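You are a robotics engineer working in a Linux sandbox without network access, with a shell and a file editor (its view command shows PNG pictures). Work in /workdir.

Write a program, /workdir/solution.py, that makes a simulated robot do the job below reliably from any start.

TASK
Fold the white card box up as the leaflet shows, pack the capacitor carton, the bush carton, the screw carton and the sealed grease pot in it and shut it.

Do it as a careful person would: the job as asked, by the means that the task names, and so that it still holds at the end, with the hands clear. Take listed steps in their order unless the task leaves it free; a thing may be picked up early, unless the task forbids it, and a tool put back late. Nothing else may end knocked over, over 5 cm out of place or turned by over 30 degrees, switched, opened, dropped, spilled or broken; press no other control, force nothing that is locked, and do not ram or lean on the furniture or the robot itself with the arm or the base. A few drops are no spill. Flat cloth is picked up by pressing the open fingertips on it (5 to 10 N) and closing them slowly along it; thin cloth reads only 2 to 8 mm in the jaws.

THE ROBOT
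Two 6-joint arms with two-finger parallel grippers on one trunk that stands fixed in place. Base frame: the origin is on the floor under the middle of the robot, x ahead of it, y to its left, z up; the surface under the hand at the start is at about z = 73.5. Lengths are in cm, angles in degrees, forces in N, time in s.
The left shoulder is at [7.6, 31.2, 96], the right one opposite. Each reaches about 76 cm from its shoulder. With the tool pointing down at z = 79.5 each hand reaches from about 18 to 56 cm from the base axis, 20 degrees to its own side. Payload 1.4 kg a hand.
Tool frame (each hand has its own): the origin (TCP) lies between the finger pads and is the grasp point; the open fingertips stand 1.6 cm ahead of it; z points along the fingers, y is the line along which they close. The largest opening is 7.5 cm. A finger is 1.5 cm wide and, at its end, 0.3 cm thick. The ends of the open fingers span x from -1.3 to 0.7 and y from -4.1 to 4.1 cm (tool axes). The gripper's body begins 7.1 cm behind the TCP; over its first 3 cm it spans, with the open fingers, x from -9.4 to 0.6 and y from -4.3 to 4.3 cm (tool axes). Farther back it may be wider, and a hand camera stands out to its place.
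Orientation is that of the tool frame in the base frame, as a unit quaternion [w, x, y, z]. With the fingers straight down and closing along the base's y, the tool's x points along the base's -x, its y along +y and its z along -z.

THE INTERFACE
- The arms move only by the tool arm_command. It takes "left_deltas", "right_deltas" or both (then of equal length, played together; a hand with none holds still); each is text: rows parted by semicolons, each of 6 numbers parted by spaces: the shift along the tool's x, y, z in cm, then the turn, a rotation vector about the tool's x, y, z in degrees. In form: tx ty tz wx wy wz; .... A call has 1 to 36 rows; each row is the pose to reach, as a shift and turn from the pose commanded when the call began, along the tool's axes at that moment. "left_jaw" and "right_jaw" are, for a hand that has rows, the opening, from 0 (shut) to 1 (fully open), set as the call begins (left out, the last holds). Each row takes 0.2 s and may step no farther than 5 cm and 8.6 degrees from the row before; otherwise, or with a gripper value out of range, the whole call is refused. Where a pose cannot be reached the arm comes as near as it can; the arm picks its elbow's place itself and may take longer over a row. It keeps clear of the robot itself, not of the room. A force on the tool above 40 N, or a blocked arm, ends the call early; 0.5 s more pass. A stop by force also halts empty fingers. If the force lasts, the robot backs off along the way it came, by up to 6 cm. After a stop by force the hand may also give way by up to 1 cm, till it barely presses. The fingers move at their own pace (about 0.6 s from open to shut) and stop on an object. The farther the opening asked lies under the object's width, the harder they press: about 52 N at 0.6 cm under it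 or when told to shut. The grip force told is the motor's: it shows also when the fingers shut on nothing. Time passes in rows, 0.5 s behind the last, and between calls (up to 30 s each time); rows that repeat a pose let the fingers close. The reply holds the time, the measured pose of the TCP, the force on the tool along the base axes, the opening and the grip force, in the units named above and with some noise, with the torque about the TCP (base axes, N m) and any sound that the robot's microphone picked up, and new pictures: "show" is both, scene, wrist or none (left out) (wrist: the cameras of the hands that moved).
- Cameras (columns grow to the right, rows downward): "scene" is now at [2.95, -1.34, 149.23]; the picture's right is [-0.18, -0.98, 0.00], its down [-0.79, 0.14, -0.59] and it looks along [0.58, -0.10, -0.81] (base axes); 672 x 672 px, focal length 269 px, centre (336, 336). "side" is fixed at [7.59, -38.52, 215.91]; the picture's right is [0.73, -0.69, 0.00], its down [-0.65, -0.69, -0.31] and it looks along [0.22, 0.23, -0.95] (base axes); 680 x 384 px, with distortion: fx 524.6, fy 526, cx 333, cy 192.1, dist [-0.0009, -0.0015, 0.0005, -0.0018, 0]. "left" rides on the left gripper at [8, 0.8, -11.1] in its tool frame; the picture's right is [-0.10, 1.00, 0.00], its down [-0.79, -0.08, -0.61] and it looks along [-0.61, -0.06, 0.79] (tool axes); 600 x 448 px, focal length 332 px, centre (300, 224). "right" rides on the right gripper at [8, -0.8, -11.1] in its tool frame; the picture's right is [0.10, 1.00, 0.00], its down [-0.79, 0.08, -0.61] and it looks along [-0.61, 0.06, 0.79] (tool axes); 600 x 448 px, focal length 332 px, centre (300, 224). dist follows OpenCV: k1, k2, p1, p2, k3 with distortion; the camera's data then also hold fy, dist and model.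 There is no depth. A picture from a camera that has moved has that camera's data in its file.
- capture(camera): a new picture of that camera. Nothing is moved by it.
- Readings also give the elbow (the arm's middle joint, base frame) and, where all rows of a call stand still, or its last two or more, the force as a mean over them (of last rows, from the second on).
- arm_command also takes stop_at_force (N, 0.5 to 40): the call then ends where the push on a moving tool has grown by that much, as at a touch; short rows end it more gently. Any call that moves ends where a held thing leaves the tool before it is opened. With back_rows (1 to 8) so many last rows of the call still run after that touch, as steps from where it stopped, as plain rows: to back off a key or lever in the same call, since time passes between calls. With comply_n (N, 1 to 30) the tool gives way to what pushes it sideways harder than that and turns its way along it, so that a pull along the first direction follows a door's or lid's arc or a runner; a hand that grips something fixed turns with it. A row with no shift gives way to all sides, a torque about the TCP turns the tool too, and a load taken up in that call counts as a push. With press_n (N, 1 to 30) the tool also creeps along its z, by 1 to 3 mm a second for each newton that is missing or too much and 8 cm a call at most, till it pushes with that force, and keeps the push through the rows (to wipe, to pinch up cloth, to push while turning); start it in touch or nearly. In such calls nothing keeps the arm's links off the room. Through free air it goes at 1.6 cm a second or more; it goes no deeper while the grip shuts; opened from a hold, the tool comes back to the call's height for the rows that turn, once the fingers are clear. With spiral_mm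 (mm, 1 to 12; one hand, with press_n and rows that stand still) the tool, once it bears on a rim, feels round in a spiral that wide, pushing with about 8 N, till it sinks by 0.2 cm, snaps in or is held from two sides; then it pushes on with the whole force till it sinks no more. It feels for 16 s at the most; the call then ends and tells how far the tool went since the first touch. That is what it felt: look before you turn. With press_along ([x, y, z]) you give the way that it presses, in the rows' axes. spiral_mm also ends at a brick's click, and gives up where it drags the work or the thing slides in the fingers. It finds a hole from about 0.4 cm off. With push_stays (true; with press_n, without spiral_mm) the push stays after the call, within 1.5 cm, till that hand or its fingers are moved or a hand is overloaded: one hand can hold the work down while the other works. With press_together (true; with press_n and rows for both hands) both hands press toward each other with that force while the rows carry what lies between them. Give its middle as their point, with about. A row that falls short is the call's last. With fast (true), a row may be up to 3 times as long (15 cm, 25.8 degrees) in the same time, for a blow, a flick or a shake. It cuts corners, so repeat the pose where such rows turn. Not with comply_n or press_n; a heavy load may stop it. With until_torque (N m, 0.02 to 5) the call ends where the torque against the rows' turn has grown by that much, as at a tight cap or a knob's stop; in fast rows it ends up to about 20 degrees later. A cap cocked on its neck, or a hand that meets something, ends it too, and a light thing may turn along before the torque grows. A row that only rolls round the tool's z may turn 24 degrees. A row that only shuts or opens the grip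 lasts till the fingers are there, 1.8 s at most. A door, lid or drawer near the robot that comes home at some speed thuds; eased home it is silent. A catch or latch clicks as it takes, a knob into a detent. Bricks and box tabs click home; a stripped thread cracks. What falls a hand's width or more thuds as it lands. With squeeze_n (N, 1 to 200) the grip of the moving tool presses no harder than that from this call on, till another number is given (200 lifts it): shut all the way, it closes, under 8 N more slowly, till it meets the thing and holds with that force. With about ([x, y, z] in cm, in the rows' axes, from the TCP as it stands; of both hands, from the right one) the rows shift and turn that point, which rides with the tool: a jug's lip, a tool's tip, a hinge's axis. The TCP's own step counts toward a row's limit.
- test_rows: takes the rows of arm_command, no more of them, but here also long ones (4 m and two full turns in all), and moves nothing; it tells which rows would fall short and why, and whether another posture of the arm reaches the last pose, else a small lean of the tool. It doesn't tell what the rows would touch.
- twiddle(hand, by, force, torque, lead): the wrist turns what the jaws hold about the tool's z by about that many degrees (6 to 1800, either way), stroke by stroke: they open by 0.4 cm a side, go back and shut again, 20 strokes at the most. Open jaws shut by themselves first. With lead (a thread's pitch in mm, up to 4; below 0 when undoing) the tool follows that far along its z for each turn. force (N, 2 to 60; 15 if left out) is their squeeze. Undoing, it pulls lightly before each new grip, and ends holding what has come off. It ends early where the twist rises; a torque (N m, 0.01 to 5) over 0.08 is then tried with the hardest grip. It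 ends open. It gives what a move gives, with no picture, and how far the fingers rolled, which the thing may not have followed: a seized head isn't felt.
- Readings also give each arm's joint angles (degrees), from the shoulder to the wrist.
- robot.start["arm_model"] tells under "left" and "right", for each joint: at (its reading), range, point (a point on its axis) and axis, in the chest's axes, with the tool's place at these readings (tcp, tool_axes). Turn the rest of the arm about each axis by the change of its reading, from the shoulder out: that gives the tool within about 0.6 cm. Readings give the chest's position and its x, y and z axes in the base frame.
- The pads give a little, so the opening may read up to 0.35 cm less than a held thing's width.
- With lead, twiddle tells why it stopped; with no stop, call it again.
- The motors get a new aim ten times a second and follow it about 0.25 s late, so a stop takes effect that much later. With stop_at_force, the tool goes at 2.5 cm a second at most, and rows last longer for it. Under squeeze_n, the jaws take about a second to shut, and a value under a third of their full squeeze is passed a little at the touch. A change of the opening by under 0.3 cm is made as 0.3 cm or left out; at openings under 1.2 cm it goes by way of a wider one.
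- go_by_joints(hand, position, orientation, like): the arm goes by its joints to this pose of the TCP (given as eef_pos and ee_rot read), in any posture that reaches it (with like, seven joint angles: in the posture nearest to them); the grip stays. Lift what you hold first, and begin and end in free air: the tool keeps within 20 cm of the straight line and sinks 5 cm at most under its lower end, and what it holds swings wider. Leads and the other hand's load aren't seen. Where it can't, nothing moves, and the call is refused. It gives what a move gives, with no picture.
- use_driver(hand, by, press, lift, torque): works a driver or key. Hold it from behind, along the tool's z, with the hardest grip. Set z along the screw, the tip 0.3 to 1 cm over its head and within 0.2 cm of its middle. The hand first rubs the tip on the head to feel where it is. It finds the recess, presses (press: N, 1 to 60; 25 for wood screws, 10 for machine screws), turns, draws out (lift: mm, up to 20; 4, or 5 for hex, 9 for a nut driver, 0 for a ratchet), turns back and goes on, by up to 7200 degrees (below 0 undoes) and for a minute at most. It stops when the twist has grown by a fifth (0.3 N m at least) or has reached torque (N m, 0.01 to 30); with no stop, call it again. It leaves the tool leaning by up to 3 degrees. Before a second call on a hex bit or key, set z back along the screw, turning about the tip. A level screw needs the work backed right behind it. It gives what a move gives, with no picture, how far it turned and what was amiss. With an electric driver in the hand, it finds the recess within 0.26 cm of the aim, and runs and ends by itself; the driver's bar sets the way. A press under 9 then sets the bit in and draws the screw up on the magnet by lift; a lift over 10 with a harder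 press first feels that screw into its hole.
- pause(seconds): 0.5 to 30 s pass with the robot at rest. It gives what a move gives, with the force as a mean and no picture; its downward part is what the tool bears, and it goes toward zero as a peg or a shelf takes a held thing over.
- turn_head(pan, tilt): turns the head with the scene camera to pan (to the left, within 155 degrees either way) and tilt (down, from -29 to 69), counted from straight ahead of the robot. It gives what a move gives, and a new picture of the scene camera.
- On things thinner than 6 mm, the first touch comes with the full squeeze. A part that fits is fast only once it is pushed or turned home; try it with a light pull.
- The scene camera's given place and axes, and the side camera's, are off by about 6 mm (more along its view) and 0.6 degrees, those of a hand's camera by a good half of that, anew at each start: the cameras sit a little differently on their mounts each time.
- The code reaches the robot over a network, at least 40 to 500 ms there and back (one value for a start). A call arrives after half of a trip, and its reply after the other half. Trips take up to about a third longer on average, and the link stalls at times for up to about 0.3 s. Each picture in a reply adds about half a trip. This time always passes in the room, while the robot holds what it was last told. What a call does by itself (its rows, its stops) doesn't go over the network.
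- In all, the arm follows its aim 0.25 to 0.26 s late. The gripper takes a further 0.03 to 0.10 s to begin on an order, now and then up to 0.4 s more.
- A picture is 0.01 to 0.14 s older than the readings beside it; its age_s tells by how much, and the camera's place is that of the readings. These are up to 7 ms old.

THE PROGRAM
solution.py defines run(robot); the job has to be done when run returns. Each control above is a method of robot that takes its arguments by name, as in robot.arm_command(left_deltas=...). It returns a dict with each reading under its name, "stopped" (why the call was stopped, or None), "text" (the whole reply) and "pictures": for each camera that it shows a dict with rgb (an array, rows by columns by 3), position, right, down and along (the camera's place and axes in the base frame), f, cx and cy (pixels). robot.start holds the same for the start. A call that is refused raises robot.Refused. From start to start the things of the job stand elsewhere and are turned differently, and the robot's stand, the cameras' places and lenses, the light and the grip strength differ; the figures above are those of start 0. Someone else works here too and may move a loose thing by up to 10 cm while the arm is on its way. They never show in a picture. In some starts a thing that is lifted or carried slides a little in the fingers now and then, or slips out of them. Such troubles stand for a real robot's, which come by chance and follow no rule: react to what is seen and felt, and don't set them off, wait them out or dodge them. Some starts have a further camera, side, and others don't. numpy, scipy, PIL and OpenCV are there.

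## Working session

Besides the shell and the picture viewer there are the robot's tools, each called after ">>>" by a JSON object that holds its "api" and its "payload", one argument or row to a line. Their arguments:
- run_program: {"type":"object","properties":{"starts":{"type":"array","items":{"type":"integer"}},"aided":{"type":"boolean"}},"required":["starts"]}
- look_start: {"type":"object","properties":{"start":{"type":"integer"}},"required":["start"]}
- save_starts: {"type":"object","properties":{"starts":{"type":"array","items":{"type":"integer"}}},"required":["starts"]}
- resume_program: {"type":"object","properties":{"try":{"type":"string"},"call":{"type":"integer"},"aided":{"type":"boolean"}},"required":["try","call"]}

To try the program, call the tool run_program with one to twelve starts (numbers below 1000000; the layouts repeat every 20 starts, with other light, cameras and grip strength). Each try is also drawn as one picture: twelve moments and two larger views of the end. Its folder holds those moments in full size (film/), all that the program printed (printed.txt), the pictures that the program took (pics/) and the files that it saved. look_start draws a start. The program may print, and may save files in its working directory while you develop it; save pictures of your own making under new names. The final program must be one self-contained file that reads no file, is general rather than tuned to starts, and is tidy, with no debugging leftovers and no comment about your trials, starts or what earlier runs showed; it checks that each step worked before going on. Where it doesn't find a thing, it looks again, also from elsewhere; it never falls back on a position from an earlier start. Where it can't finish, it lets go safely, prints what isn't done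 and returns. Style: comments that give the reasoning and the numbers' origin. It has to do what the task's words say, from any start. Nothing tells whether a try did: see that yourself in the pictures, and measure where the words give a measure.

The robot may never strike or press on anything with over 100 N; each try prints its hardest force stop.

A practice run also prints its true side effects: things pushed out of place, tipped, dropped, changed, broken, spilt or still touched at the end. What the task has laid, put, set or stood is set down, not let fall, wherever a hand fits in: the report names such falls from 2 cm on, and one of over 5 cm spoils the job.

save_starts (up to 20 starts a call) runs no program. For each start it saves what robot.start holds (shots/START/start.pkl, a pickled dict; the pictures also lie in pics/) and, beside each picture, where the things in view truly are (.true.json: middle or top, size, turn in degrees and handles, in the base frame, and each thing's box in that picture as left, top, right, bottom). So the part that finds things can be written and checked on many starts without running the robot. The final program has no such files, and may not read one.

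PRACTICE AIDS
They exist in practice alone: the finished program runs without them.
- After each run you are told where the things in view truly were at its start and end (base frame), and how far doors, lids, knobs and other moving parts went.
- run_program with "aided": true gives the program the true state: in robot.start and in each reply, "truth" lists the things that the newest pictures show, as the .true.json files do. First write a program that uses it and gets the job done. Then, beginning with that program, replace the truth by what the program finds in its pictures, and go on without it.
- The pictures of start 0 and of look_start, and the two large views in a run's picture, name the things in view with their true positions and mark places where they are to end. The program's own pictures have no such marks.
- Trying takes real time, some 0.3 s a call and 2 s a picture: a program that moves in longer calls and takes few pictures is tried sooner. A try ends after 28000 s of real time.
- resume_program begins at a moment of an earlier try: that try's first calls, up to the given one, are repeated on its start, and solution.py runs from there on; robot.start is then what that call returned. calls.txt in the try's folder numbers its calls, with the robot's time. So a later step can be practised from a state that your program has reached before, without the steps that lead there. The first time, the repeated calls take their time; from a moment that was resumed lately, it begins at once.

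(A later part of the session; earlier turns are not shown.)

```bash
cd /workdir; cat src/e_cell.py
```

```text
HINGES = NAMES[1:]
BOX, FOLDS = slice(0, 3), slice(3, 3 + len(HINGES))
JOINTS = {h: slice(FOLDS.stop + 9 * i, FOLDS.stop + 9 * i + 6) for i, h in enumerate(HANDS)}
MOUNT = {h: slice(JOINTS[h].stop, JOINTS[h].stop + 3) for h in HANDS}
OPEN = 7.5
CM_PER_N = .03
CORNER = V(.7, 0, 1.3) - TIP
class Pose:
    """Where the point between the fingertips is to be (box frame), and the force with which the hand is to push at a point."""
    def __init__(s, tip, R, push=V(0, 0, 0), at=None):
        s.tip, s.R, s.push, s.at = tip, R, push, tip if at is None else at
class Cell:
    def __init__(s, robot):
        s.robot, s.last = robot, robot.start
        s.aim = {h: s.reading(h) for h in HANDS}
        s.x = np.zeros(MOUNT['right'].stop)
        spread = np.full(len(s.x), .05)
        for h in HANDS:
            spread[JOINTS[h]], spread[MOUNT[h]] = (.7, .7, 1, 2, 2, 2.5), .35
        s.P = np.diag(spread ** 2)
        s.shift = {h: np.zeros(3) for h in HANDS}
        s.calibrated = dict.fromkeys(HANDS, False)
        s.seen, s.clicks, s.laden = {}, 0, None
    def call(s, name, **arguments):
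        try:
            reply = getattr(s.robot, name)(**arguments)
        except s.robot.Refused as refusal:
            raise Trouble('the robot refused a call: %s' % refusal)
        if 'left_eef_pos' in reply:
            s.last = reply
        s.clicks += sum(line.count('click') for line in reply['text'].split('\n') if line.startswith('heard'))
        return reply
    def reading(s, hand):
        w, x, y, z = s.last[hand + '_ee_rot']
        R = Rotation.from_quat([x, y, z, w]).as_matrix()
        return V(*s.last[hand + '_eef_pos']) + R @ TIP, R
    def box(s, x=None):
        x = s.x if x is None else x
        return V(x[0], x[1], TABLE), rot(Z, x[2])
    def fold(s, name):
        return s.x[FOLDS][HINGES.index(name)]
    def spread(s, name):
        return np.sqrt(np.diag(s.P)[FOLDS][HINGES.index(name)])
    def expect(s, name, angle, spread):
        i = FOLDS.start + HINGES.index(name)
        s.x[i], s.P[i], s.P[:, i] = angle, 0, 0
        s.P[i, i] = spread ** 2
    def loosen(s, cm, degrees, folds=0):
        s.P[BOX, BOX] += np.diag(V(cm, cm, degrees) ** 2)
        s.P[FOLDS, FOLDS] += np.diag((folds * (abs(s.x[FOLDS]) > 3)) ** 2.)
    def pose(s, hand):
        """The hand's true pose in the box frame."""
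        tip, R = s.reading(hand); o, B = s.box()
        tip, R = bent(arm(hand, tip, R), tip, R, s.x[JOINTS[hand]])
        return Pose(B.T @ (tip - o), B.T @ R)
    def gap(s, hand):
        return s.last[hand + '_opening']
    def force(s, hand):
        return s.box()[1].T @ V(*s.last[hand + '_ft_force'])
    def world(s, pose):
        o, B = s.box()
        return o + B @ pose.tip, B @ pose.R
    def local(s, tip, R):
        o, B = s.box()
        return Pose(B.T @ (tip - o), B.T @ R)
    def command(s, hand, pose):
        """What the readings have to be asked for, so that the hand stands at the pose and pushes as it says."""
        o, B = s.box(); tip, R = s.world(pose)
        chain = arm(hand, tip, R)
        give = np.degrees(torques(chain, B @ pose.push, o + B @ pose.at) / STIFFNESS)
        return bent(chain, tip, R, give - s.x[JOINTS[hand]])
    def margin(s, hand, pose):
        return min(margin(hand, *s.world(pose)), margin(hand, *s.command(hand, pose)))
    def drive(s, hand, targets, step=3.0, swing=7.0, gap=None, holding=False, **options):
        """Straight moves through targets given as readings. Tells whether the hand went all the way."""
        rows = []; tip, R = s.aim[hand]
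        for to_tip, to_R in targets:
            w = turn_between(R, to_R)
            n = int(max(np.linalg.norm(to_tip - tip) / step, np.linalg.norm(w) / swing)) + 1
            rows += [(tip + (to_tip - tip) * i / n, R @ turn(w * i / n)) for i in range(1, n + 1)]
            tip, R = to_tip, to_R
        if gap is not None:
            options[hand + '_jaw'] = float(np.clip(gap / OPEN, 0, 1))
        for first in range(0, len(rows), 36):
            tip, R = s.aim[hand]; part = rows[first:first + 36]
            options[hand + '_deltas'] = '; '.join(
                ' '.join('%.3f' % v for v in (*(R.T @ (t - Q @ TIP - tip) + TIP), *turn_between(R, Q))) for t, Q in part)
            reply = s.call('arm_command', **options)
            s.aim[hand] = part[-1]
            if reply['stopped'] or 'out of reach' in reply['text']:
                if reply['stopped'] or np.linalg.norm(s.reading(hand)[0] - s.aim[hand][0]) > 4:
                    s.aim[hand] = s.reading(hand)
                lost = re.search(r'row (\d+).*left the tool', reply['stopped'] or '')
                if lost and not holding:
                    return s.drive(hand, rows[first + int(lost[1]) - 1:], 1.01 * step, 1.01 * swing, holding=True, **options)
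                return False
        return True
    def move(s, hand, *poses, **options):
        return s.drive(hand, [s.command(hand, p) for p in poses], **options)
    def follow(s, hand, pose, push, gap=None, rows=2, load=1, **options):
        """One step against a springy load. The wrist gives by about 1 cm for 2.5 N, so the hand's lag tells the push for the next step."""
        s.move(hand, *[Pose(pose.tip, pose.R, push)] * rows, gap=gap, step=1, **options)
        return np.clip(push + 2 * load * (pose.tip - s.pose(hand).tip), -14, 14)
    def travel(s, hand, pose, height=14, **options):
        """Up, across with the last joint kept within its range, and down."""
        (t0, R0), (t1, R1) = s.aim[hand], s.command(hand, pose)
        a, b = (V(t[0], t[1], max(t[2], TABLE + height)) for t in (t0, t1))
        roll0, roll1 = (arm(hand, t, R)[0][5] for t, R in (s.reading(hand), (t1, R1)))
        way = [(a, R0)]
        steps = int(max(np.linalg.norm(b - a) / 10, abs(roll1 - roll0) / 30)) + 1
        for f in np.arange(1, steps) / steps:
            t = a + (b - a) * f
            way.append((t, rolled(hand, t, unit(R0[:, 2] * (1 - f) + R1[:, 2] * f), roll0 + (roll1 - roll0) * f)))
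        done = s.drive(hand, [(t, eased(hand, t, R)) for t, R in way + [(b, R1)]] + [(t1, R1)], **options)
        s.settle(hand)
        if options.get('holding') and s.gap(hand) < 1.2 or 'left the tool' in (s.last['stopped'] or ''):
            raise Slipped('the %s hand has lost what it held' % hand)
        if not done and np.linalg.norm(s.reading(hand)[0] - t1) > 1.5:
            raise Trouble('the %s hand cannot get to where it is needed' % hand)
    def picture(s, camera):
        return Picture(s.call('capture', camera=camera)['pictures'][camera])
    def camera(s, name, pic):
        """A camera's true place and axes in the base frame."""
        if name not in HANDS:
            return pic.pos, pic.axes
        tip, R = s.reading(name); t, Q = s.world(s.pose(name))
        return t + Q @ (R.T @ (pic.pos - tip) + s.shift[name]), Q @ turn(s.x[MOUNT[name]]) @ R.T @ pic.axes
    def angles(s):
        return dict(zip(HINGES, s.x[FOLDS]))
    def settle(s, hand):
        """In free air the arm rests within 2 mm of its aim, so more than that is what a stop has left over."""
        (t0, R0), (t1, R1) = s.aim[hand], s.reading(hand)
        if np.linalg.norm(t1 - t0) > .3 or np.linalg.norm(turn_between(R0, R1)) > .9:
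            s.aim[hand] = t1, R1
    def hide_fingers(s, hand, pic):
        tip, R = s.reading(hand); lens, axes = R.T @ (pic.pos - tip) + s.shift[hand], R.T @ pic.axes
        solids = [[(x, side * (s.gap(hand) / 2 + y), z) for z, flare, thick in pair for x in (flare, .7) for y in (0, thick)]
                  for side in (-1, 1) for pair in zip(FINGER, FINGER[1:])]
        if s.laden == hand:
            solids.append([(x, y, z) for x in (-3.2, 3.2) for y in (-s.gap(hand) / 2, s.gap(hand) / 2) for z in (-.7, 2.7)])
        for solid in solids + [[(x, y, z) for x in (-9.4, .7) for y in (-6, 6) for z in (-6.8, -12)]]:
            pic.hide((np.array(solid) - TIP - lens) @ axes)
    def match(s, hand, pic, pressing=False):
        """Fits the card's edges in a picture of the hand's camera, starting from the present estimate."""
        tip, R = s.reading(hand); chain = arm(hand, tip, R)
        lens, axes = R.T @ (pic.pos - tip) + s.shift[hand], R.T @ pic.axes
        L = np.linalg.cholesky(s.P + 1e-9 * np.eye(len(s.x)))
        play = V(.3, 1, 1, 1.5, 1.5, 1) if pressing else V(.15, .15, .2, .3, .3, .3)
        def scene(z):
            x = s.x + L @ z[6:]; o, B = s.box(x)
            t, Q = bent(chain, tip, R, x[JOINTS[hand]] + play * z[:6])
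            return B.T @ (t + Q @ lens - o), B.T @ Q @ turn(x[MOUNT[hand]]) @ axes, dict(zip(HINGES, x[FOLDS]))
        z, C, seen = fit(pic, scene, 6 + len(s.x))
        good, due = np.sum(list(seen.values()), 0)
        return dict(x=s.x + L @ z[6:], P=L @ C[6:, 6:] @ L.T, seen=seen, good=good, share=good / max(due, 55), view=scene(z))
    def look(s, hand, fold=None, guesses=(), pic=None):
        """Updates the estimate from a picture. Where the edges aren't as expected, the card may have slid or a fold be elsewhere."""
        s.settle(hand)
        pic = pic or s.picture(hand)
        s.hide_fingers(hand, pic)
        shows = lambda m: fold is None or m['seen'][fold][0] >= max(8, .45 * m['seen'][fold][1])
        best = s.match(hand, pic); kept = s.x.copy(), s.P.copy()
        s.loosen(2.5, 6, 5)
        for guess in (None, None, *guesses):
            if best['share'] > .75 and shows(best):
                break
            if guess is not None:
                s.expect(fold, guess, 10)
            other = s.match(hand, pic)
            if other['good'] + 30 * shows(other) > 1.05 * best['good'] + 30 * shows(best):
                best = other
        found = best['share'] > .55
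        s.x, s.P = (best['x'], best['P']) if found else kept
        s.seen = best['seen']; s.debug(pic, best['view'])
        return found and shows(best) and (fold is None or s.spread(fold) < 3.5)
    def upright(s, hand, tip, lean=V(0, 0, 0), roll=0):
        """The pose at a point with the last joint at roll, leaning so many degrees toward a level direction if it can."""
        o, B = s.box(); at = o + B @ tip
        return Pose(tip, B.T @ eased(hand, at, rolled(hand, at, B @ turn(np.cross(Z, lean)) @ -Z, roll)))
    def measure(s, hand, fold, expected, guesses=range(0, 101, 20)):
        """Measures a fold after work on it: from where the hand is and, if that isn't clear, from two more places."""
        s.expect(fold, expected, 10); s.loosen(.5, 1.5)
        for roll in (None, 0, 50):
            if roll is not None:
                R, t = panel_poses(dict(zip(HINGES, s.x[FOLDS])))[fold]
                middle = R @ V(*PANELS[fold]['outline'].mean(0), 0) + t
                s.travel(hand, s.upright(hand, middle * (.8, 1, 0) + Z * 10, roll=roll), height=10, gap=OPEN)
                s.expect(fold, s.fold(fold), 10)
            if s.look(hand, fold, guesses):
                return True
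        return False
    def debug(s, *a):
        pass
    def find_fingers(s, hand, pic):
        """Corrects the camera's place on the hand by where it sees the open fingertips."""
        tip, R = s.reading(hand); lens, axes = R.T @ (pic.pos - tip), R.T @ pic.axes
        corners = [CORNER + Y * side * (s.gap(hand) / 2 + .08) for side in (-1, 1)]
        pixels = [find_tip(pic, pic.pixels((c - lens) @ axes)) for c in corners]
        if any(p is None for p in pixels):
            return False
        rays = [unit(axes @ V(*((p - pic.c) / pic.f), 1)) for p in pixels]
        across = [np.eye(3) - np.outer(r, r) for r in rays]
        shift = np.linalg.solve(sum(across) + .005 * np.eye(3), sum(A @ (c - lens) for A, c in zip(across, corners)))
        if np.linalg.norm(shift) > 1.5:
            return False
        s.shift[hand] = shift
        return True
```

```bash
cd /workdir; cat src/f_place.py src/g_pinch.py
```

```text
def park(cell, hand):
    """Takes a hand out of the other's way and out of the head camera's view of the table."""
    origin, B = cell.box()
    tip = V(28, -48 * SIDE[hand], TABLE + 24)
    if np.linalg.norm(cell.reading(hand)[0] - tip) > 8:
        cell.travel(hand, cell.upright(hand, B.T @ (tip - origin)), height=20)
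def survey(cell):
    """Finds the card, as it is folded now, and what stands round it."""
    for hand in HANDS:
        park(cell, hand)
    for pan, tilt in ((-10, 60), (-25, 52), (8, 68)):
        table = TableMap(Picture(cell.call('turn_head', pan=pan, tilt=tilt)['pictures']['scene']))
        box, contrast = table.find_card(cell.angles())
        print(cell.n, 'survey', box, contrast) #D
        if contrast > .55:
            table.find_room(cell.angles(), box)
            cell.table, cell.x[BOX] = table, box
            cell.P[BOX], cell.P[:, BOX] = 0, 0
            cell.loosen(1.2, 2)
            return
    raise Trouble('the box is nowhere to be seen')
def approach(cell, hand, pose, **options):
    """Goes to pose(), which lies in free air, and checks from there that the box is where it is thought to be.
    If too little of it shows from there, a look from higher up has to do."""
    checked = False
    for attempt in range(4):
        cell.travel(hand, pose(), **options)
        before = cell.pose(hand).tip
        cell.loosen(.25, .7)
        if not cell.look(hand) and not checked:
            print(cell.n, 'approach: look failed', cell.state()) #D
            relocate(cell, hand)
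            checked = True
        elif np.linalg.norm(cell.pose(hand).tip - before) < 1.5:
            return
    raise Trouble('the box is not where the cameras expect it')
def relocate(cell, hand):
    """Looks at the box from higher up and, if it has been moved far, searches the table for it."""
    park(cell, 'left' if hand == 'right' else 'right')
    cell.loosen(1.5, 4)
    for attempt in range(3):
        cell.travel(hand, cell.upright(hand, V(3, 0, 14), roll=(0, 0, 45)[attempt]))
        if cell.look(hand):
            return
        if attempt == 0:
            survey(cell)
    raise Trouble('the box does not look as it should')
def let_go(cell):
    """Takes the load off both hands, opens them a little and draws them out along the fingers."""
    for hand in HANDS:
        tip, R = cell.reading(hand)
        if tip[2] < TABLE + 20:
            cell.drive(hand, [(tip, R)] * 3 + [(tip - 6 * R[:, 2], R)], gap=cell.gap(hand) + 2, step=1.5, squeeze_n=30)
            cell.settle(hand)
def calibrate(cell, hand):
    """Finds the hand camera's place from the fingertips, seen against the white card, and then the arm's errors."""
    for attempt, roll in enumerate((0, 40, -40, 20)):
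        if cell.calibrated[hand]:
            return
        cell.travel(hand, cell.upright(hand, V(4, 2 if hand == 'right' else -6, 10 - attempt), roll=roll), gap=OPEN)
        pic = cell.picture(hand)
        found = cell.calibrated[hand] = cell.find_fingers(hand, pic)
        if not cell.look(hand, pic=pic):
            relocate(cell, hand)
        print(cell.n, 'cal', hand, found, cell.shift[hand], cell.x[JOINTS[hand]], cell.state()) #D
def press(cell, hand, pose, force):
    """Lowers the fingertips on the card. The height is known to 2 mm only, so the sink is set by the force that is read."""
    cell.move(hand, Pose(pose.tip, pose.R, -Z * 4), Pose(pose.tip, pose.R, -Z * (force - 5)), step=.6)
    for _ in range(4):
        error = force - cell.force(hand)[2]
        if abs(error) < 4:
            break
        pose = Pose(pose.tip - Z * np.clip(error * CM_PER_N, -.4, .4), pose.R)
        cell.move(hand, Pose(pose.tip, pose.R, -Z * (force - 5)))
    return pose
def drag(cell, goal, hand='right'):
    """Slides the flat card under the fingertips, without turning it."""
    pose = cell.upright(hand, Z * T)
    cell.travel(hand, Pose(pose.tip + 2 * Z, pose.R), height=10, gap=0)
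    pose = press(cell, hand, pose, 14)
    start, at = cell.x[BOX].copy(), cell.pose(hand).tip
    way = cell.box()[1].T @ V(*(goal - start)[:2], 0); push = unit(way) * 3
    for f in np.r_[np.linspace(0, 1, int(np.linalg.norm(way) / 4) + 2)[1:], 1, 1]:
        tip = V(*(at + f * way)[:2], pose.tip[2])
        push = cell.follow(hand, Pose(tip, pose.R), V(*push[:2], -9), load=.6)
        pose = Pose(tip - Z * np.clip((14 - cell.force(hand)[2]) * .02, -.3, .3), pose.R)
        if f == 1 and np.linalg.norm((cell.pose(hand).tip - at - way)[:2]) < .6:
            break
    end = cell.pose(hand).tip
    cell.move(hand, Pose(V(*end[:2], pose.tip[2]), pose.R, -Z * 6), Pose(end + 3 * Z, pose.R), step=1)
    cell.x[:2] += (cell.box()[1] @ (end - at))[:2]
    cell.loosen(1, 4)
def wall_grip(cell, hand, wall, height=0, angle=None):
    """The poses in which a hand can take a standing side wall by the middle of its edge, the fingertips 3.2 cm from its crease."""
    crease, out, _ = CREASES[wall]; axis = np.cross(out, Z); angle = angle or cell.fold(wall)
    up = rot(axis, angle) @ out
    return [Pose(crease - Z * T / 2 + up * (3.2 + height), frame(-up + slant * axis, side * axis)) for side in (1, -1) for slant in (0, -.3, .3)]
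def carry(cell, goal, hand='right'):
    """Takes a standing side wall and slides the card by it."""
    start = cell.x[BOX].copy(); error = goal - start; error[2] = (error[2] + 180) % 360 - 180
    def room(option):
        rooms = []
        for cell.x[BOX] in (start + error, start):
            rooms.append(cell.margin(hand, wall_grip(cell, hand, option[0])[option[1]]))
        return min(*rooms, 15) - 3 * (option[1] % 3 > 0)
    wall, k = max([(w, k) for w in ('far', 'near') if cell.fold(w) > 55 for k in range(6)], key=room)
    approach(cell, hand, lambda: wall_grip(cell, hand, wall, 4.5)[k], height=9, gap=4, squeeze_n=20)
    start = cell.x[BOX].copy(); error = goal - start; error[2] = (error[2] + 180) % 360 - 180
    grip = wall_grip(cell, hand, wall)[k]
    cell.move(hand, grip, step=1.5)
    cell.move(hand, *[grip] * 4, gap=0)
    print(cell.n, 'carry', wall, k, cell.gap(hand), cell.force(hand)) #D
    way = []
    for f, lift in ((0, .5), (.5, .5), (1, .5), (1, 0)):
        cell.x[BOX] = start + f * error
        way.append(cell.command(hand, Pose(grip.tip + Z * lift, grip.R)))
    cell.drive(hand, way, step=1.5, swing=4)
    cell.move(hand, *[grip] * 4, wall_grip(cell, hand, wall, 4.5)[k], gap=3, step=1.5)
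    cell.loosen(.5, 1.5); cell.expect(wall, cell.fold(wall), 3)
def free_spot(cell, wish, work):
    """The pose nearest to the wish at which the floor panel lies on the table and both the card and the points where the
    fingers will work are 2 cm clear of the board and the leaflet. Reach is tightest along x, so that is given up last."""
    points = np.vstack(panel_corners(cell.angles()))[:, :2]
    points = np.vstack([points, (points + np.roll(points, 1, 0)) / 2, *work])
    xy = np.stack(np.meshgrid(np.arange(-12, 8, .5), np.arange(-10, 8, .5)), -1).reshape(-1, 2)
    spots = []
    for turned in range(-15, 16, 3) if is_standing(cell) else [0]:
        B = rot(Z, wish[2] + turned)[:2, :2]
        at = wish[:2] + xy[:, None]
        cramped = np.maximum(2 - cell.table.room_at(at + points @ B.T), 0)
        overhang = np.maximum(-.5 - cell.table.behind_edge(at + PANELS['floor']['outline'] @ B.T).min(1), 0)
        cost = (xy ** 2) @ (1, .5) + (turned / 3) ** 2 + 20 * cramped.max(1) + 10 * (cramped == 2).sum(1) + 10 * overhang ** 2
        spots.append((cost.min(), *(wish + (*xy[cost.argmin()], turned))))
    return V(*min(spots)[1:])
def is_standing(cell):
    return max(cell.fold('far'), cell.fold('near')) > 55
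def place(cell, wish, work=()):
    """Brings the card to where the arms can do the next steps."""
    for attempt in range(3):
        if not is_standing(cell):
            wish = V(*wish[:2], cell.x[2])
        goal = free_spot(cell, wish, work)
        goal[2] = cell.x[2] + (goal[2] - cell.x[2] + 180) % 360 - 180
        print(cell.n, 'place', wish, goal, 'off', goal - cell.x[BOX], cell.state()) #D
        if np.all(abs(goal - cell.x[BOX]) < V(1, 1.5, 3) * (1 + attempt)):
            return
        (carry if is_standing(cell) else drag)(cell, goal)
        approach(cell, 'right', lambda: cell.upright('right', V(4, 2, 12)), height=10, gap=OPEN)


# ---------------------------------------------------------------------------------------------------------------------
# Creasing a panel that lies on the table
# ---------------------------------------------------------------------------------------------------------------------

LEAN = 36                                                   # degrees: the most that the wrist can lean at every crease
PRESS = 22                                                  # N on the inner fingertip: its friction holds the card in place


def spring_back(peak):
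    """The angle at which a crease rests after it was bent to peak. It is elastic up to 15 degrees and keeps 60 % of the rest."""
    return max(0, .6 * (peak - 15))


class Pinch:
    """Folds a panel with one hand. The inner fingertip presses the card down beside the crease, and the outer finger
    pushes the panel's edge toward it, while the hand leans over and the jaws shut. As the jaws span only 7.5 cm,
    the panel is raised in several strokes, each with the inner finger farther from the crease."""

    def __init__(self, cell, hand, name):
        self.cell, self.hand, self.name = cell, hand, name
        self.crease, self.out, self.length = CREASES[name]
        self.axis = np.cross(self.out, Z)
        self.inside, self.sink = 2, 0                       # the inner finger's distance from the crease; the height's correction
        options = []
        for side in (1, -1):
            for slant in range(-20, 31, 5):                 # along the crease the hand is free to lean as the joints like it
                self.R = frame(-Z - side * np.tan(np.radians(slant)) * self.axis, side * self.axis)
                room = min(cell.margin(hand, self.pose(lean, gap, PRESS)) for lean, gap in ((0, OPEN), (LEAN, 6), (LEAN, 2)))
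                options.append((min(room, 20) - .3 * abs(slant - 10), self.R))
        self.R = max(options, key=lambda option: option[0])[1]
        print(cell.n, 'pinch', name, 'room %.0f' % max(o[0] for o in options)) #D

    def pose(self, lean, gap, press=0, height=0):
        """The hand's pose about the inner fingertip, which is 0.3 cm thick."""
        at = self.crease - self.out * (self.inside + .3) + Z * (height - self.sink * press / PRESS)
        Q = rot(self.axis, lean)
        return Pose(at + Q @ self.out * (gap / 2 + .3), Q @ self.R, -press * (Z + .25 * self.out), at)

    def move(self, *poses, **options):
        return self.cell.move(self.hand, *poses, **options)

    def share(self):
        """From the wrist's torque: 0 with all of the load on the inner finger, 1 with all of it on the outer one."""
        cell, hand = self.cell, self.hand
        torque = cell.box()[1].T @ V(*cell.last[hand + '_wrist_torque']) @ self.axis
        return .5 + 100 * torque / max(cell.force(hand)[2], 8) / cell.gap(hand)

    def shortfall(self):
        """On the way down the joints' friction adds about 5 N to the reading."""
        return PRESS + 5 - self.cell.force(self.hand)[2]

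    def press(self, gap):
        self.sink = 0
        self.move(*[self.pose(0, gap, 0, 1.5)] * 2, gap=gap)
        self.move(self.pose(0, gap, 5), self.pose(0, gap, PRESS), step=.6)
        for _ in range(4):
            if abs(self.shortfall()) < 3:
                break
            self.sink += np.clip(self.shortfall() * CM_PER_N, -.4, .4)
            self.move(self.pose(0, gap, PRESS))

    def release(self, lean, peak):
        """Lets the panel come back slowly, and ends where the camera sees its edge from the side."""
        way = [self.pose(lean, gap, 8) for gap in np.linspace(self.cell.gap(self.hand), OPEN, 4)]
        way += [self.pose(lean, OPEN, 0, 3.5), self.pose(0, OPEN, 0, 7)]
        if not 25 < spring_back(peak) < 60:
            way.append(Pose(self.crease - 8 * self.out + 7 * Z, self.R))
        self.move(*way, gap=OPEN)

    def first_stroke(self, squeeze):
        """A flat panel offers only its cut edge, T high. With both fingertips down, the outer one on the table, the jaws
        take hold of that edge, and leaning the hand lifts it."""
        self.inside = 1.0
        gap, level = min(self.inside + self.length + .7, OPEN), 0
        self.press(gap)
        for _ in range(5):
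            if self.share() > .35:
                break
            level -= .9
            self.move(self.pose(level, gap, PRESS))
        self.inside, gap = self.inside - .4, gap - .7       # both fingers slide in as the jaws shut
        self.move(*[self.pose(level, gap, PRESS)] * 4, gap=gap - 1.3, squeeze_n=squeeze)
        gap = self.cell.gap(self.hand)
        self.move(self.pose(level + LEAN / 2, gap - .1, PRESS), self.pose(level + LEAN + 2, gap - .4, PRESS), swing=5)
        self.release(LEAN, LEAN)
        return LEAN

    def path(self, angle, rise):
        """Lean and gap with the panel at that angle and its edge so far up the outer finger. Past 90 + LEAN degrees
        it is the outer fingertip that bears on the panel."""
        if angle >= 90 + LEAN:
            return LEAN, (self.inside * sin(angle) + T / 2 * (1 + cos(angle))) / sin(angle - LEAN)
        edge = V(self.inside + self.length * cos(angle) + T / 2 * sin(angle), self.length * sin(angle) - T / 2 * (1 + cos(angle)))
        reach = np.linalg.norm(edge)
        return np.degrees(np.arctan2(edge[1], edge[0]) - np.arcsin(min(1, rise / reach))), np.sqrt(max(reach ** 2 - rise ** 2, 0))

    def stroke(self, goal):
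        """Folds a raised panel as far toward the goal as the lean allows, and returns that angle."""
        start, length = self.cell.fold(self.name), self.length
        self.inside = min(OPEN - (.8 if start < 50 else 1.1) - length * cos(start), length + .5)
        rise = min(length * sin(start) - T, length - self.inside * sin(LEAN))
        end = start                                         # past 130 degrees the panel has to pass the inner finger
        while end < goal and self.path(end + 2, rise)[0] < LEAN + 1.5 and (end < 130 or self.inside > length - 1):
            end += 2
        lean, gap = self.path(start, rise)
        self.press(OPEN)
        self.move(*[self.pose(lean, gap, PRESS)] * 3, gap=gap - .5, squeeze_n=15)
        upright = min(end, 90 + LEAN)
        angles = np.r_[np.linspace(start, upright, int((upright - start) / 25) + 2), np.arange(end, 128, -8)[::-1]]
        for a, b in zip(angles, angles[1:]):
            way = [self.path(angle, rise) for angle in np.linspace(a, b, 4)[1:]]
            lean, gap = way[-1]
            if b > 128:
                self.sink += np.clip(self.shortfall() * .025, -.2, .25)
            slack, squeeze = (.5, 15) if b < 110 else (.3, 25)     # the jaws lead, so that the edge stays on the finger
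            if not self.move(*[self.pose(*step, PRESS) for step in way], gap=gap - slack, squeeze_n=squeeze):
                end = b
                break
        self.release(lean, end)
        return end


def pinch_up(cell, name, enough, goal, hand='right'):
    """Bends a panel toward the goal, stroke by stroke, till it is seen to rest at enough degrees."""
    pinch, squeeze = Pinch(cell, hand, name), 20
    for stroke in range(12):
        if cell.fold(name) >= enough:
            return
        if stroke == 0:
            approach(cell, hand, lambda: pinch.pose(0, OPEN, 0, 7), height=9, gap=OPEN)
        else:
            cell.travel(hand, pinch.pose(0, OPEN, 0, 7), height=7, gap=OPEN)
        angle = cell.fold(name)
        if angle < 7:
            peak, squeeze = pinch.first_stroke(squeeze), min(squeeze + 4, 28)
        else:
            peak = pinch.stroke(goal)
        if name == 'inner':                                 # the two creases beside it take up some of the bend
            peak -= 10
            cell.expect('top', 2, 2)
            cell.expect('front', 0, 1)
        if not cell.measure(hand, name, max(angle, spring_back(peak))):
            relocate(cell, hand)
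    raise Trouble('the %s panel does not stay up' % name)
```

```bash
cd /workdir; cat src/h_ears.py src/i_front.py
```

```text
# ---------------------------------------------------------------------------------------------------------------------
# Leaflet steps 2 and 3: side walls and ears
# ---------------------------------------------------------------------------------------------------------------------

FOLDING_PLACE = V(42, -20, 180)                             # here the right hand reaches all ears and wings, and the left the front


def fold_side_walls(cell):
    """A wall has to be bent to about 160 degrees to rest nearly upright. The first one also becomes the handle by which
    the card is turned, for the near wall is within the wrist's reach only with the card turned to about 165 degrees."""
    park(cell, 'left')
    calibrate(cell, 'right')
    for wall, spot in (('far', FOLDING_PLACE), ('near', V(44, -18, 165))):
        if cell.fold(wall) < 75:
            place(cell, spot, work=[[(-16.5, y) for y in (-4, 0, 4)]] if wall == 'far' else ())
            if not cell.calibrated['left']:                 # while the card is flat and shows the most white
                park(cell, 'right')
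                calibrate(cell, 'left')
                park(cell, 'left')
            pinch_up(cell, wall, 82, 162)


def pin(cell, hand, pose, force):
    """Holds the card down on the table with the shut fingers."""
    approach(cell, hand, lambda: Pose(pose.tip + 8 * Z, pose.R), gap=0)
    cell.move(hand, Pose(pose.tip + 2.5 * Z, pose.R))
    press(cell, hand, pose, force)
    print(cell.n, 'pin', hand, cell.force(hand), cell.pose(hand).tip) #D


def unpin(cell, hand, pose):
    cell.move(hand, Pose(pose.tip, pose.R, -Z * 4), Pose(pose.tip + Z * 2, pose.R), step=.8)


def fold_ear(cell, wall, end, hand='right'):
    """One finger sweeps the ear round from outside. Then the jaws take ear and wall between them and squeeze the ear
    to about 160 degrees, from where it springs back to a right angle."""
    name = wall + ' ' + end
    out, along = CREASES[wall][1], (-Y if end == 'front' else Y)
    gap, slant, first = (4, .36, -24) if end == 'front' else (6, 0, -38)   # in front, the other hand leaves less room
    R = frame(-Z + slant * along, -along)

    def pose(finger, angle, radius, height, hinge=9.4):
        """The inner (1) or outer (-1) fingertip at that angle and radius from the ear's crease."""
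        tip = (out * (hinge - radius * sin(angle) - finger * gap / 2) + Z * height
               + along * (8.33 + radius * cos(angle) + slant * max(3.5 - height, 0)))
        at, Q = cell.world(Pose(tip, R))
        return cell.local(at, eased(hand, at, Q))

    cell.travel(hand, pose(1, first, 5.4, 7.5), height=8, gap=gap, squeeze_n=15)
    cell.loosen(.2, .5)
    cell.look(hand)
    if cell.fold(name) < 45:
        cell.move(hand, pose(1, first, 5.4, 1.1), *[pose(1, angle, 4.6 - angle / 200, 1.1) for angle in np.linspace(0, 105, 10)],
                  pose(1, 90, 4.4, 1.5), pose(1, 50, 4.6, 2), pose(1, 40, 4.8, 7.5), step=1.5)
    gap = 6
    last = pose(-1, 135, 4, 2.6, 9.15)
    cell.move(hand, pose(-1, 18, 4.6, 7.5, 9.7), *[pose(-1, angle, 4.2, 2.6, 9.7) for angle in range(18, 110, 18)], last, gap=gap, step=2)
    cell.move(hand, *[last] * 5, gap=1.4 if end == 'front' else 1.1)
    cell.move(hand, *[last] * 4, pose(-1, 135, 4, 5.5, 9.15), pose(-1, 100, 3, 8, 9.15), gap=gap)
    cell.expect(wall, cell.fold(wall), 4)
    cell.expect(name, 88, 8)


def fold_ears(cell):
    """The left hand holds the card down, at the end away from the ears that the right one works on."""
    holds = {'back': Pose(V(2, -7.2, T), frame(-Z + .5 * Y, X)), 'front': Pose(V(3, -18, T), frame(-Z + .9 * Y, X))}
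    park(cell, 'left')
    place(cell, FOLDING_PLACE, work=[[(1.5, -22.5), (-15.8, 23.5)]])
    for attempt in range(3):
        todo = {end: [wall for wall in ('near', 'far') if cell.fold(wall + ' ' + end) < 80] for end in holds}
        if not any(todo.values()):
            return
        for end in filter(todo.get, holds):
            cell.travel('right', cell.upright('right', V(0, 16, 10)), height=10)
            pin(cell, 'left', holds[end], 20)
            for wall in todo[end]:
                fold_ear(cell, wall, end)
            cell.travel('right', cell.upright('right', V(0, 16, 10)), height=10)
            unpin(cell, 'left', holds[end])
        park(cell, 'left')
        for end in holds:
            for wall in todo[end]:
                cell.measure('right', wall + ' ' + end, cell.fold(wall + ' ' + end))
    if min(cell.fold(name) for name in HINGES if name.endswith((' front', ' back'))) < 70:
        raise Trouble('an ear does not stay in')


# ---------------------------------------------------------------------------------------------------------------------
# Leaflet steps 4 to 6: the front wall is rolled over the ears
# ---------------------------------------------------------------------------------------------------------------------

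FLOOR_PIN = Pose(V(3.3, 2, T), frame(-Z - .42 * Y, X))      # leans back from the left hand, its flare clear of the back ears


def square_wall(cell, wall, hand='right'):
    """A crease rests anywhere within 3.5 degrees of its set, so a wall that was last pushed upright stays 7 degrees steeper.
    That matters: under 78 degrees, the ear's corner jams the inner wall."""
    k = max(range(6), key=lambda k: min(cell.margin(hand, wall_grip(cell, hand, wall, angle=91)[k]), 15) - 3 * (k % 3 > 0))
    above, grip = wall_grip(cell, hand, wall, 4.5, 86)[k], wall_grip(cell, hand, wall, angle=91)[k]
    approach(cell, hand, lambda: above, height=9, gap=4, squeeze_n=15)
    cell.move(hand, grip, step=1.5)
    cell.move(hand, *[grip] * 4, gap=0)
    cell.move(hand, *[grip] * 4, above, gap=3.5, step=1.5)
    cell.loosen(.3, 1)
    cell.expect(wall, 83, 3)


def strip(front, top, inner, along):
    """The point so far down the inner wall, on its outer face, with the three creases at these angles."""
    point = V(0, -8.65, T / 2)
    for length, angle in ((5.32, front), (.67, front + top), (along, front + top + inner)):
        point = point + length * V(0, -cos(angle), sin(angle))
    return point - T / 2 * V(0, sin(angle), cos(angle))


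def leaning(lead, lean, gap=0):
    """The leading finger's tip at a point, the hand leaning out of the box."""
    return Pose(lead + 2 * X - V(0, cos(lean), sin(lean)) * gap / 2, rot(X, lean) @ frame(-Z - .5 * X, X))


def say(cell, t, hand='left'): #D
    cell.picture(hand); p = cell.pose(hand); y = p.R[:, 1] * np.sign(p.R[1, 1]) #D
    print(cell.n, t, 'lead', (p.tip + y * cell.gap(hand) / 2)[1:], 'g', cell.gap(hand), cell.force(hand).round(), ' '.join('%s %.0f' % (short(n), cell.true.get(n, -1)) for n in ('front', 'top', 'inner', 'near', 'far', 'near front', 'far front'))) #D
    cell.keep() #D


def raise_front(cell, hand='left'):
    """Takes the hooked inner wall and lifts the front wall by it, so that it rests high enough for a finger to get under it."""
    def holding(front, slope, along=2.2):
        return leaning(strip(front, 3, slope - front - 3, along) + T / 2 * V(0, sin(slope), cos(slope)), 90 - slope)

    cell.travel(hand, holding(0, cell.fold('inner'), 8), gap=2.4, squeeze_n=30)
    cell.loosen(.2, .5)
    cell.look(hand)
    say(cell, 'hover') #D
    hook, push = cell.fold('inner'), V(0, 0, 3)
    cell.move(hand, holding(0, hook, 6.5), holding(0, hook), step=1.5)
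    cell.move(hand, *[holding(0, hook)] * 5, gap=0)
    for front in (12, 24, 36, 48, 58, 66, 73, 73):
        push = cell.follow(hand, holding(front, min(hook + front, 88)), push)
    say(cell, 'up') #D
    cell.move(hand, holding(58, 88), *[holding(36, 85)] * 3, step=1)
    cell.move(hand, *[holding(36, 85)] * 3, holding(36, 85, 8), gap=3)
    cell.settle(hand)
    cell.expect('front', 36, 6)
    say(cell, 'let go') #D


def roll_front(cell, hand='left'):
    """The leading finger pushes the inner wall over the ears and down inside, while the other one keeps the front wall up.
    The front wall must stay short of upright till the inner wall is past the ears, or it would push them flat."""
    push = V(0, 1, 0)

    def go(pose, gap=None, tries=3):
        nonlocal push
        for _ in range(tries):
            push = cell.follow(hand, pose, push, gap)
            if np.linalg.norm((cell.pose(hand).tip - pose.tip)[1:]) < .25:
                break

    cell.move(hand, leaning(V(0, -18, 11), 30, 5.3), *[leaning(V(0, -16.5, 6.8), 40, 5.3)] * 2, gap=5.3, squeeze_n=30)
    for creases, lean in (((38, 4, 54), 40), ((52, 6, 62), 40), ((64, 7, 68), 33), ((72, 7, 73), 25)):
        go(leaning(strip(*creases, 3.6), lean, 5.3), tries=2)
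    say(cell, 'roll') #D
    for front, top, hook, lean, play in ((74, 8, 90, 16, .6), (75, 9, 102, 9, .4), (76, 10, 114, 4, .4),
                                         (80, 10, 126, 2, .3), (85, 12, 138, 0, .1), (88, 25, 152, 0, .1)):
        lead = strip(front, top, hook - top, min(hook / 24, 4.3))
        gap = ((lead[1] + 8.65) * sin(front) + (lead[2] - T / 2) * cos(front) + T / 2) / sin(front + lean) + play
        go(leaning(lead, lean, gap), gap)
        say(cell, '%d %d %s' % (front, hook, push.round())) #D
        if cell.force(hand)[2] > 30:
            raise Trouble('the inner wall jams on an ear')
    last = leaning(V(0, -7.85, 2), 0, .95)
    for _ in range(3):
        cell.move(hand, *[last] * 4, gap=0, squeeze_n=40)
        if cell.gap(hand) < 1.1:                            # front wall, ear and inner wall together are 0.95 cm thick
            break
    say(cell, 'shut') #D
    cell.move(hand, *[last] * 4, gap=1.25)
    cell.settle(hand)
    cell.move(hand, last, last)


def press_home(cell):
    """The right hand presses the wall's top down with the level flare of its fingers. The left one holds the walls
    together, and eases and squeezes in turn so that the two tabs slip into their slots. Tells whether both clicked."""
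    hold = leaning(V(0, -7.85, 1.3), 0, .95)
    ridge = Pose(V(-6, -9.2, 5.8), frame(-Z - .75 * Y - .1 * X, -Y))
    for name, angle in (('front', 90), ('top', 80), ('inner', 180), ('near', 89), ('far', 89), ('near front', 90), ('far front', 90)):
        cell.expect(name, angle, 1)
    cell.move('left', hold, hold, step=.5)
    unpin(cell, 'right', FLOOR_PIN)
    cell.move('right', Pose(FLOOR_PIN.tip + 8 * Z, FLOOR_PIN.R), Pose(V(-6, 3, 10), frame(-Z - .5 * Y - .1 * X, X - Y)),
              Pose(V(-6, 1, 10), ridge.R), Pose(ridge.tip + 2 * Z, ridge.R))
    cell.settle('right')
    cell.move('right', ridge, step=.7)
    press(cell, 'right', ridge, 26)
    say(cell, 'pressed %s %s' % (cell.pose('right').tip, cell.force('right'))) #D
    for _ in range(4):
        cell.move('left', *[hold] * 4, gap=0, squeeze_n=10)
        cell.move('left', *[hold] * 4, gap=1.3, squeeze_n=30)
        say(cell, 'eased %d' % cell.clicks) #D
        if cell.clicks >= 2:
            break
    cell.move('right', Pose(ridge.tip, ridge.R, -4 * Z), Pose(ridge.tip + 3 * Z, ridge.R), Pose(ridge.tip + V(1, 12, 6), ridge.R))
    cell.move('left', *[hold] * 3, leaning(V(0, -7.85, 9), 0, .95), gap=4)
    say(cell, 'open') #D
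    return cell.clicks >= 2


def fold_front(cell):
    """The inner wall is first creased into a hook on the table. Unhooked, it would be the front wall's crease that gives
    under the push, till the ears are flattened."""
    park(cell, 'left')
    if cell.fold('front') < 25:
        pinch_up(cell, 'inner', 44, 98)
    for wall in ('far', 'near'):
        square_wall(cell, wall)
    pin(cell, 'right', FLOOR_PIN, 22)
    print(cell.n, cell.state()) #D
    if cell.fold('front') < 25:
        raise_front(cell)
    roll_front(cell)
    if not press_home(cell):
        raise Trouble('the tabs did not click')
```

```bash
cd /workdir; cat src/j_pack.py
```

```text
# ---------------------------------------------------------------------------------------------------------------------
# Packing
# ---------------------------------------------------------------------------------------------------------------------

# Size in cm, colour and place in the box. With a = log(R/G) and b = log(G/B), wood, card and the robot all lie in the band
# |a - b| < 0.2 from (-0.1, -0.1) to (0.4, 0.45), whatever the light; each test is positive only well off that band.
# The places leave 2 cm behind the front wall for the flap and 1.5 cm beside the side walls for the wings.
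ITEMS = {'capacitor carton': (V(5.6, 4, 2.2), lambda a, b: np.minimum(-a - b - .35, -b - .15), V(3.9, -2.5, T)),
         'bush carton': (V(4.8, 3.4, 2), lambda a, b: np.minimum(b - a - .35, b - .55), V(4.2, 4.1, T)),
         'screw carton': (V(4.4, 3, 1.8), lambda a, b: np.minimum(a - b - .35, a - .52), V(-4.2, -2.8, T)),
         'sealed grease pot': (V(4, 4, 2.1), lambda a, b: np.minimum(b - a - .27, np.minimum(-a - .06, b)), V(-4, 3.5, T))}
BOARD = 1.2                                                 # thickness of the board on which the things lie
BOX_CORNERS = np.array([(x, y, z) for x in (-.5, .5) for y in (-.5, .5) for z in (0, 1)])
POT_LID = np.array([(*(p / 2), z) for p in ROUND for z in (.68, 1)])     # only the pot's lid is green


class Sighting:
    """A thing's foot (base frame), its turn, its size as it lies, and by how many cm its outline missed the model's."""

    def __init__(self, foot, yaw, size, misfit):
        self.foot, self.yaw, self.size, self.misfit = foot, yaw, size, misfit

    def in_box_frame(self, cell):
        origin, B = cell.box()
        return B.T @ (self.foot - origin), B.T @ rot(Z, self.yaw)


def fit_outline(pic, eye, axes, pixels, shape, size, level):
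    """Compares how far a patch of colour reaches in 24 directions with the model's outline, at each turn of the model."""
    reach = (pixels @ ROUND.T).max(0)
    yaws = np.arange(0, 180, 2.)
    models = Rotation.from_euler('z', yaws[:, None], degrees=True).as_matrix() @ (shape * size).T
    middle = (pixels.max(0) + pixels.min(0)) / 2
    for _ in range(4):
        ray = axes @ V(*((middle - pic.c) / pic.f), 1)
        depth = (TABLE + level + size[2] / 2 - eye[2]) / min(ray[2], -.05)
        foot = eye + depth * ray - Z * size[2] / 2
        error = reach - (pic.pixels((models.transpose(0, 2, 1) + foot - eye) @ axes) @ ROUND.T).max(1)
        shift = error @ ROUND * 2 / len(ROUND)
        error -= shift @ ROUND.T
        blur = np.clip(error.mean(1, keepdims=True), -2.5, 0)          # blur eats up to 2.5 pixels off a patch
        misfit = np.sqrt(((error - .85 * blur) ** 2).mean(1)) * depth / pic.f
        best = misfit.argmin()
        middle = middle + shift[best]
    return Sighting(foot, yaws[best], size, misfit[best])


def spot_item(pic, eye, axes, name, level_at):
    """The patch in a picture that best matches a thing, or None. A carton that has fallen may lie on any face."""
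    size, colour, _ = ITEMS[name]
    light = np.log(cv2.GaussianBlur(pic.rgb.astype('f'), (0, 0), 1) + 6)
    mask = (colour(light[..., 0] - light[..., 1], light[..., 1] - light[..., 2]) > 0).astype(np.uint8)
    scale = pic.f / (eye[2] - TABLE)                        # pixels per cm, at most
    mask = cv2.morphologyEx(mask, cv2.MORPH_OPEN, np.ones((3, 3) if scale > 6 else (1, 1)))
    # The white label cuts the colour in two, so parts within 2 cm of each other belong together.
    count, groups, stats, _ = cv2.connectedComponentsWithStats(cv2.dilate(mask, np.ones((int(scale) * 2 + 1,) * 2)))
    shapes = [(POT_LID, size)] if 'pot' in name else [(BOX_CORNERS, size[list(k)]) for k in ((0, 1, 2), (0, 2, 1), (1, 2, 0))]
    found = []
    for group in 1 + np.argsort(-stats[1:, cv2.CC_STAT_AREA])[:4]:
        pixels = cv2.convexHull(np.argwhere(mask & (groups == group))[:, ::-1].astype(np.int32))[:, 0].astype(float)
        level = level_at(fit_outline(pic, eye, axes, pixels, *shapes[0], BOARD / 2).foot)
        fits = [fit_outline(pic, eye, axes, pixels, *shape, level) for shape in shapes]
        best = min(fits, key=lambda s: s.misfit + .12 * (s is not fits[0]))
        if best.misfit < .8 and 12 < best.foot[0] < 78 and abs(best.foot[1]) < 55:
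            found.append(best)
    return min(found, key=lambda s: s.misfit, default=None)


def waist(name):
    """Points on and inside a thing's outline at half its height, for a size of 1."""
    square = np.array([(x, y, .5) for x in (-.5, 0, .5) for y in (-.5, 0, .5)])
    return square / np.c_[np.maximum(2 * np.hypot(*square.T[:2]), 1)[:, None] * (1, 1), np.ones(9)] if 'pot' in name else square


def finger_points(gap):
    """Points on the outside of both fingers and under the camera, from the fingertips, in tool axes."""
    z = np.arange(1.6, -6, -.8)
    flare, thick = (np.interp(-z, [-f[0] for f in FINGER], [f[k] for f in FINGER]) for k in (1, 2))
    points = [np.c_[.7 + (flare - .7) * part, side * (gap / 2 + thick * (1 - .7 * part)), z]
              for side in (-1, 1) for part in np.linspace(0, 1, 7)]
    return np.vstack(points + [[(x, y, -9.5) for x in np.arange(6, 10.1, .8) for y in np.arange(-2.4, 2.5, .8)]]) - TIP


class Packer:
    """Finds the four things with the cameras and sets them into the box with the left hand."""
    HAND, GRIP_HEIGHT, CARRY_HEIGHT = 'left', .6, 8.5      # fingertips over a thing's foot; over the table, to clear the walls
    SQUEEZE = 8                                             # N: ample for things of under 100 g, and gentle on a carton

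    def __init__(self, cell):
        self.cell, self.known, self.missed = cell, {}, []

    def level_at(self, foot):
        """What a thing stands on. Shaded parts of the board are missing from the map, so near it counts as on it."""
        origin, B = self.cell.box()
        if np.all(abs(B.T @ (foot - origin))[:2] < (9, 8.3)):
            return T
        return BOARD if self.cell.table.room_at(foot[:2]) < 7 else 0

    def look(self, camera):
        """Notes all things that a new picture shows, and returns them."""
        pic = self.cell.picture(camera)
        eye, axes = self.cell.camera(camera, pic)
        seen = {name: spot_item(pic, eye, axes, name, self.level_at) for name in ITEMS}
        seen = {name: s for name, s in seen.items() if s}
        for name, s in seen.items():
            # A thing half hidden by a finger doesn't replace a clear sighting at the same place.
            if name not in self.known or s.misfit < .2 or np.linalg.norm(s.foot - self.known[name].foot) > 3:
                self.known[name] = s
        print(self.cell.n, camera, self.cell.items(seen)) #D
        return seen

    def look_at(self, point, height, roll=0):
        origin, B = self.cell.box()
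        above = B.T @ (V(*point[:2], TABLE + height) - origin)
        self.cell.travel(self.HAND, self.cell.upright(self.HAND, above, roll=roll), height=10, gap=OPEN)
        return self.look(self.HAND)

    def search(self, name):
        """Looks where the thing was last seen, then with the head, then over the table's left half and the box."""
        if name in self.known and name in self.look_at(self.known[name].foot, 10):
            return
        park(self.cell, self.HAND)
        if name in self.look('scene') and name in self.look_at(self.known[name].foot, 10):
            return
        for point, roll in (((45, 18), 0), (self.cell.x[BOX], 0), ((55, 5), 30), ((33, 8), -30), ((50, 35), 0), ((33, 32), 30)):
            if name in self.look_at(point, 22, roll):
                return
        raise Trouble('the %s is nowhere to be seen' % name)

    def clearance(self, points, name):
        """How far points (box frame) stay from the box's walls and from the other things."""
        low = points[points[:, 2] < 6.2]
        room = [abs((abs(low[:, :2]) - (9.15, 8.4)).max(1)).min() - .45]
        for other, s in self.known.items():
            foot, R = s.in_box_frame(self.cell)
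            if other != name:
                room.append((abs((low - foot - Z * s.size[2] / 2) @ R) - s.size / 2).max(1).min())
        return min(room)

    def plan(self, name):
        """The grasp and the pose in the box that leave most room for the fingers and the joints. The thing stays level,
        so the hand has the same slant in both."""
        cell, s = self.cell, self.known[name]
        foot, R = s.in_box_frame(cell)

        def worth(pose, points):
            reach = min(margin(self.HAND, *cell.world(Pose(pose.tip + height * Z, pose.R))) for height in (0, 7))
            room = self.clearance(pose.tip + points @ pose.R.T, name) if reach > -5 else -3
            return min(reach, 12) / 12 + min(room, .9, 4 * room)

        options = []
        for side in range(0, 360, 30 if 'pot' in name else 90):
            width = s.size[1 if side % 180 == 0 else 0]
            for slant in (5, 15, 22, 29):                   # the slant keeps the finger's flare above the walls
                tilt = frame(-Z - np.tan(np.radians(slant)) * X, X)
                grasp = Pose(foot + Z * self.GRIP_HEIGHT, R @ rot(Z, side) @ tilt)
                tried = sum(np.linalg.norm(turn_between(grasp.R, Q)) < 20 for Q in self.missed)
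                value = worth(grasp, finger_points(min(width + 2.4, OPEN))) - .1 * width - .01 * abs(slant - 15) - .8 * tried
                options.append((value, width, grasp, tilt))
        plans = []
        for value, width, grasp, tilt in sorted(options, key=lambda o: -o[0])[:6]:
            body = (waist(name) * s.size - Z * self.GRIP_HEIGHT) @ R.T @ grasp.R
            points = np.vstack([finger_points(width + 1.2), body])
            for owner, (_, _, place) in ITEMS.items():
                for yaw in range(-180, 180, 15):
                    drop = Pose(place + Z * (self.GRIP_HEIGHT + .1), rot(Z, yaw) @ tilt)
                    plans.append((value + worth(drop, points) - .6 * (owner != name), width, grasp, drop))
        print('   plan %.2f w%.1f slant %.0f' % (lambda p: (p[0], p[1], np.degrees(np.arccos(-p[2].R[2, 2]))))(max(plans, key=lambda p: p[0])), max(plans, key=lambda p: p[0])[3].tip[:2]) #D
        return max(plans, key=lambda p: p[0])[1:]

    def pick(self, name, lower):
        """Returns the grasp and where to set the thing down, or None if the jaws didn't get it."""
        cell, hand = self.cell, self.HAND
        self.search(name)
        for last_try in (False, False, False, True):        # till the look from just above bears the plan out
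            before = self.known[name]
            width, grasp, drop = self.plan(name)
            gap = min(width + 2.4, OPEN)
            cell.travel(hand, Pose(grasp.tip - 7 * grasp.R[:, 2], grasp.R), height=self.CARRY_HEIGHT, gap=OPEN, squeeze_n=30)
            s = self.look(hand).get(name)
            if s is None:
                return None
            self.known[name] = s
            turned = 0 if 'pot' in name else (s.yaw - before.yaw + 90) % 180 - 90
            same = np.linalg.norm(s.foot - before.foot) < 1.5 and abs(turned) < 12 and np.all(s.size == before.size)
            if last_try or same and s.misfit < .2:
                break
        tip = s.in_box_frame(cell)[0] + Z * self.GRIP_HEIGHT
        grasp = Pose(V(*tip[:2], max(tip[2] - lower, self.GRIP_HEIGHT)), rot(Z, turned) @ grasp.R)
        above = Pose(grasp.tip - 3.5 * grasp.R[:, 2], grasp.R)
        if cell.move(hand, above, above, gap=gap) and cell.move(hand, grasp, step=1.2):
            cell.move(hand, *[grasp] * 7, gap=0, squeeze_n=self.SQUEEZE)
        print(cell.n, 'grasp', name, width, cell.gap(hand), cell.last[hand + '_gripper_force'], cell.force(hand)) #D
        if abs(cell.gap(hand) + .15 - width) < .5:
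            return grasp, drop
        self.missed.append(grasp.R)
        self.release()
        return None

    def release(self):
        cell, here = self.cell, self.cell.pose(self.HAND)
        cell.laden = None
        cell.move(self.HAND, *[here] * 4, gap=cell.gap(self.HAND) + 1.3, squeeze_n=30)
        cell.move(self.HAND, Pose(V(*here.tip[:2], max(here.tip[2], self.CARRY_HEIGHT)), here.R), step=2)
        cell.settle(self.HAND)

    def lower_to(self, pose):
        """Brings the held thing down gently. Tells whether it is still held and near enough to the ground to be let go."""
        cell, hand = self.cell, self.HAND
        if cell.move(hand, Pose(pose.tip + 1.2 * Z, pose.R), step=2, holding=True):
            cell.move(hand, pose, step=.6, holding=True)
        return cell.gap(hand) > 1.2 and cell.pose(hand).tip[2] < pose.tip[2] + 1.3

    def set_down(self, name, grasp, drop):
        """Carries the thing over the walls and lets go of it on the box's floor; failing that, back where it was."""
        cell, hand = self.cell, self.HAND
        cell.laden, source = hand, cell.world(grasp)
        try:
            approach(cell, hand, lambda: Pose(V(*drop.tip[:2], self.CARRY_HEIGHT), drop.R), height=self.CARRY_HEIGHT, holding=True)
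            down = self.lower_to(drop)
        except Trouble as trouble:
            print(cell.n, 'set_down:', trouble) #D
            down = False
        print(cell.n, 'drop', name, down, cell.gap(hand), cell.force(hand), cell.pose(hand).tip - drop.tip) #D
        if down:
            self.known[name] = Sighting(cell.world(Pose(V(*drop.tip[:2], T), drop.R))[0], 0, self.known[name].size, .2)
        elif cell.gap(hand) > 1.2:
            grasp = cell.local(*source)
            cell.travel(hand, Pose(grasp.tip + 4 * Z, grasp.R), height=self.CARRY_HEIGHT)
            self.lower_to(grasp)
        self.release()
        return down

    def is_packed(self, name):
        """Seen on the box's floor, out of the way of the flap and the wings."""
        self.search(name)
        s = self.known[name]
        foot, R = s.in_box_frame(self.cell)
        return np.all(abs((foot + waist(name) * s.size @ R.T)[:, :2] - (0, .6)) < (8.2, 7.6))

    def pack(self, name):
        """A thing that slipped out is picked up again wherever it lies. Every other try grips lower by the board's
        thickness, in case the thing lies beside the board."""
        self.missed = []
        for attempt in range(7):
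            held = self.pick(name, lower=BOARD * (len(self.missed) % 2))
            if held and self.set_down(name, *held) and self.is_packed(name):
                return
        raise Trouble('the %s could not be put into the box' % name)
```

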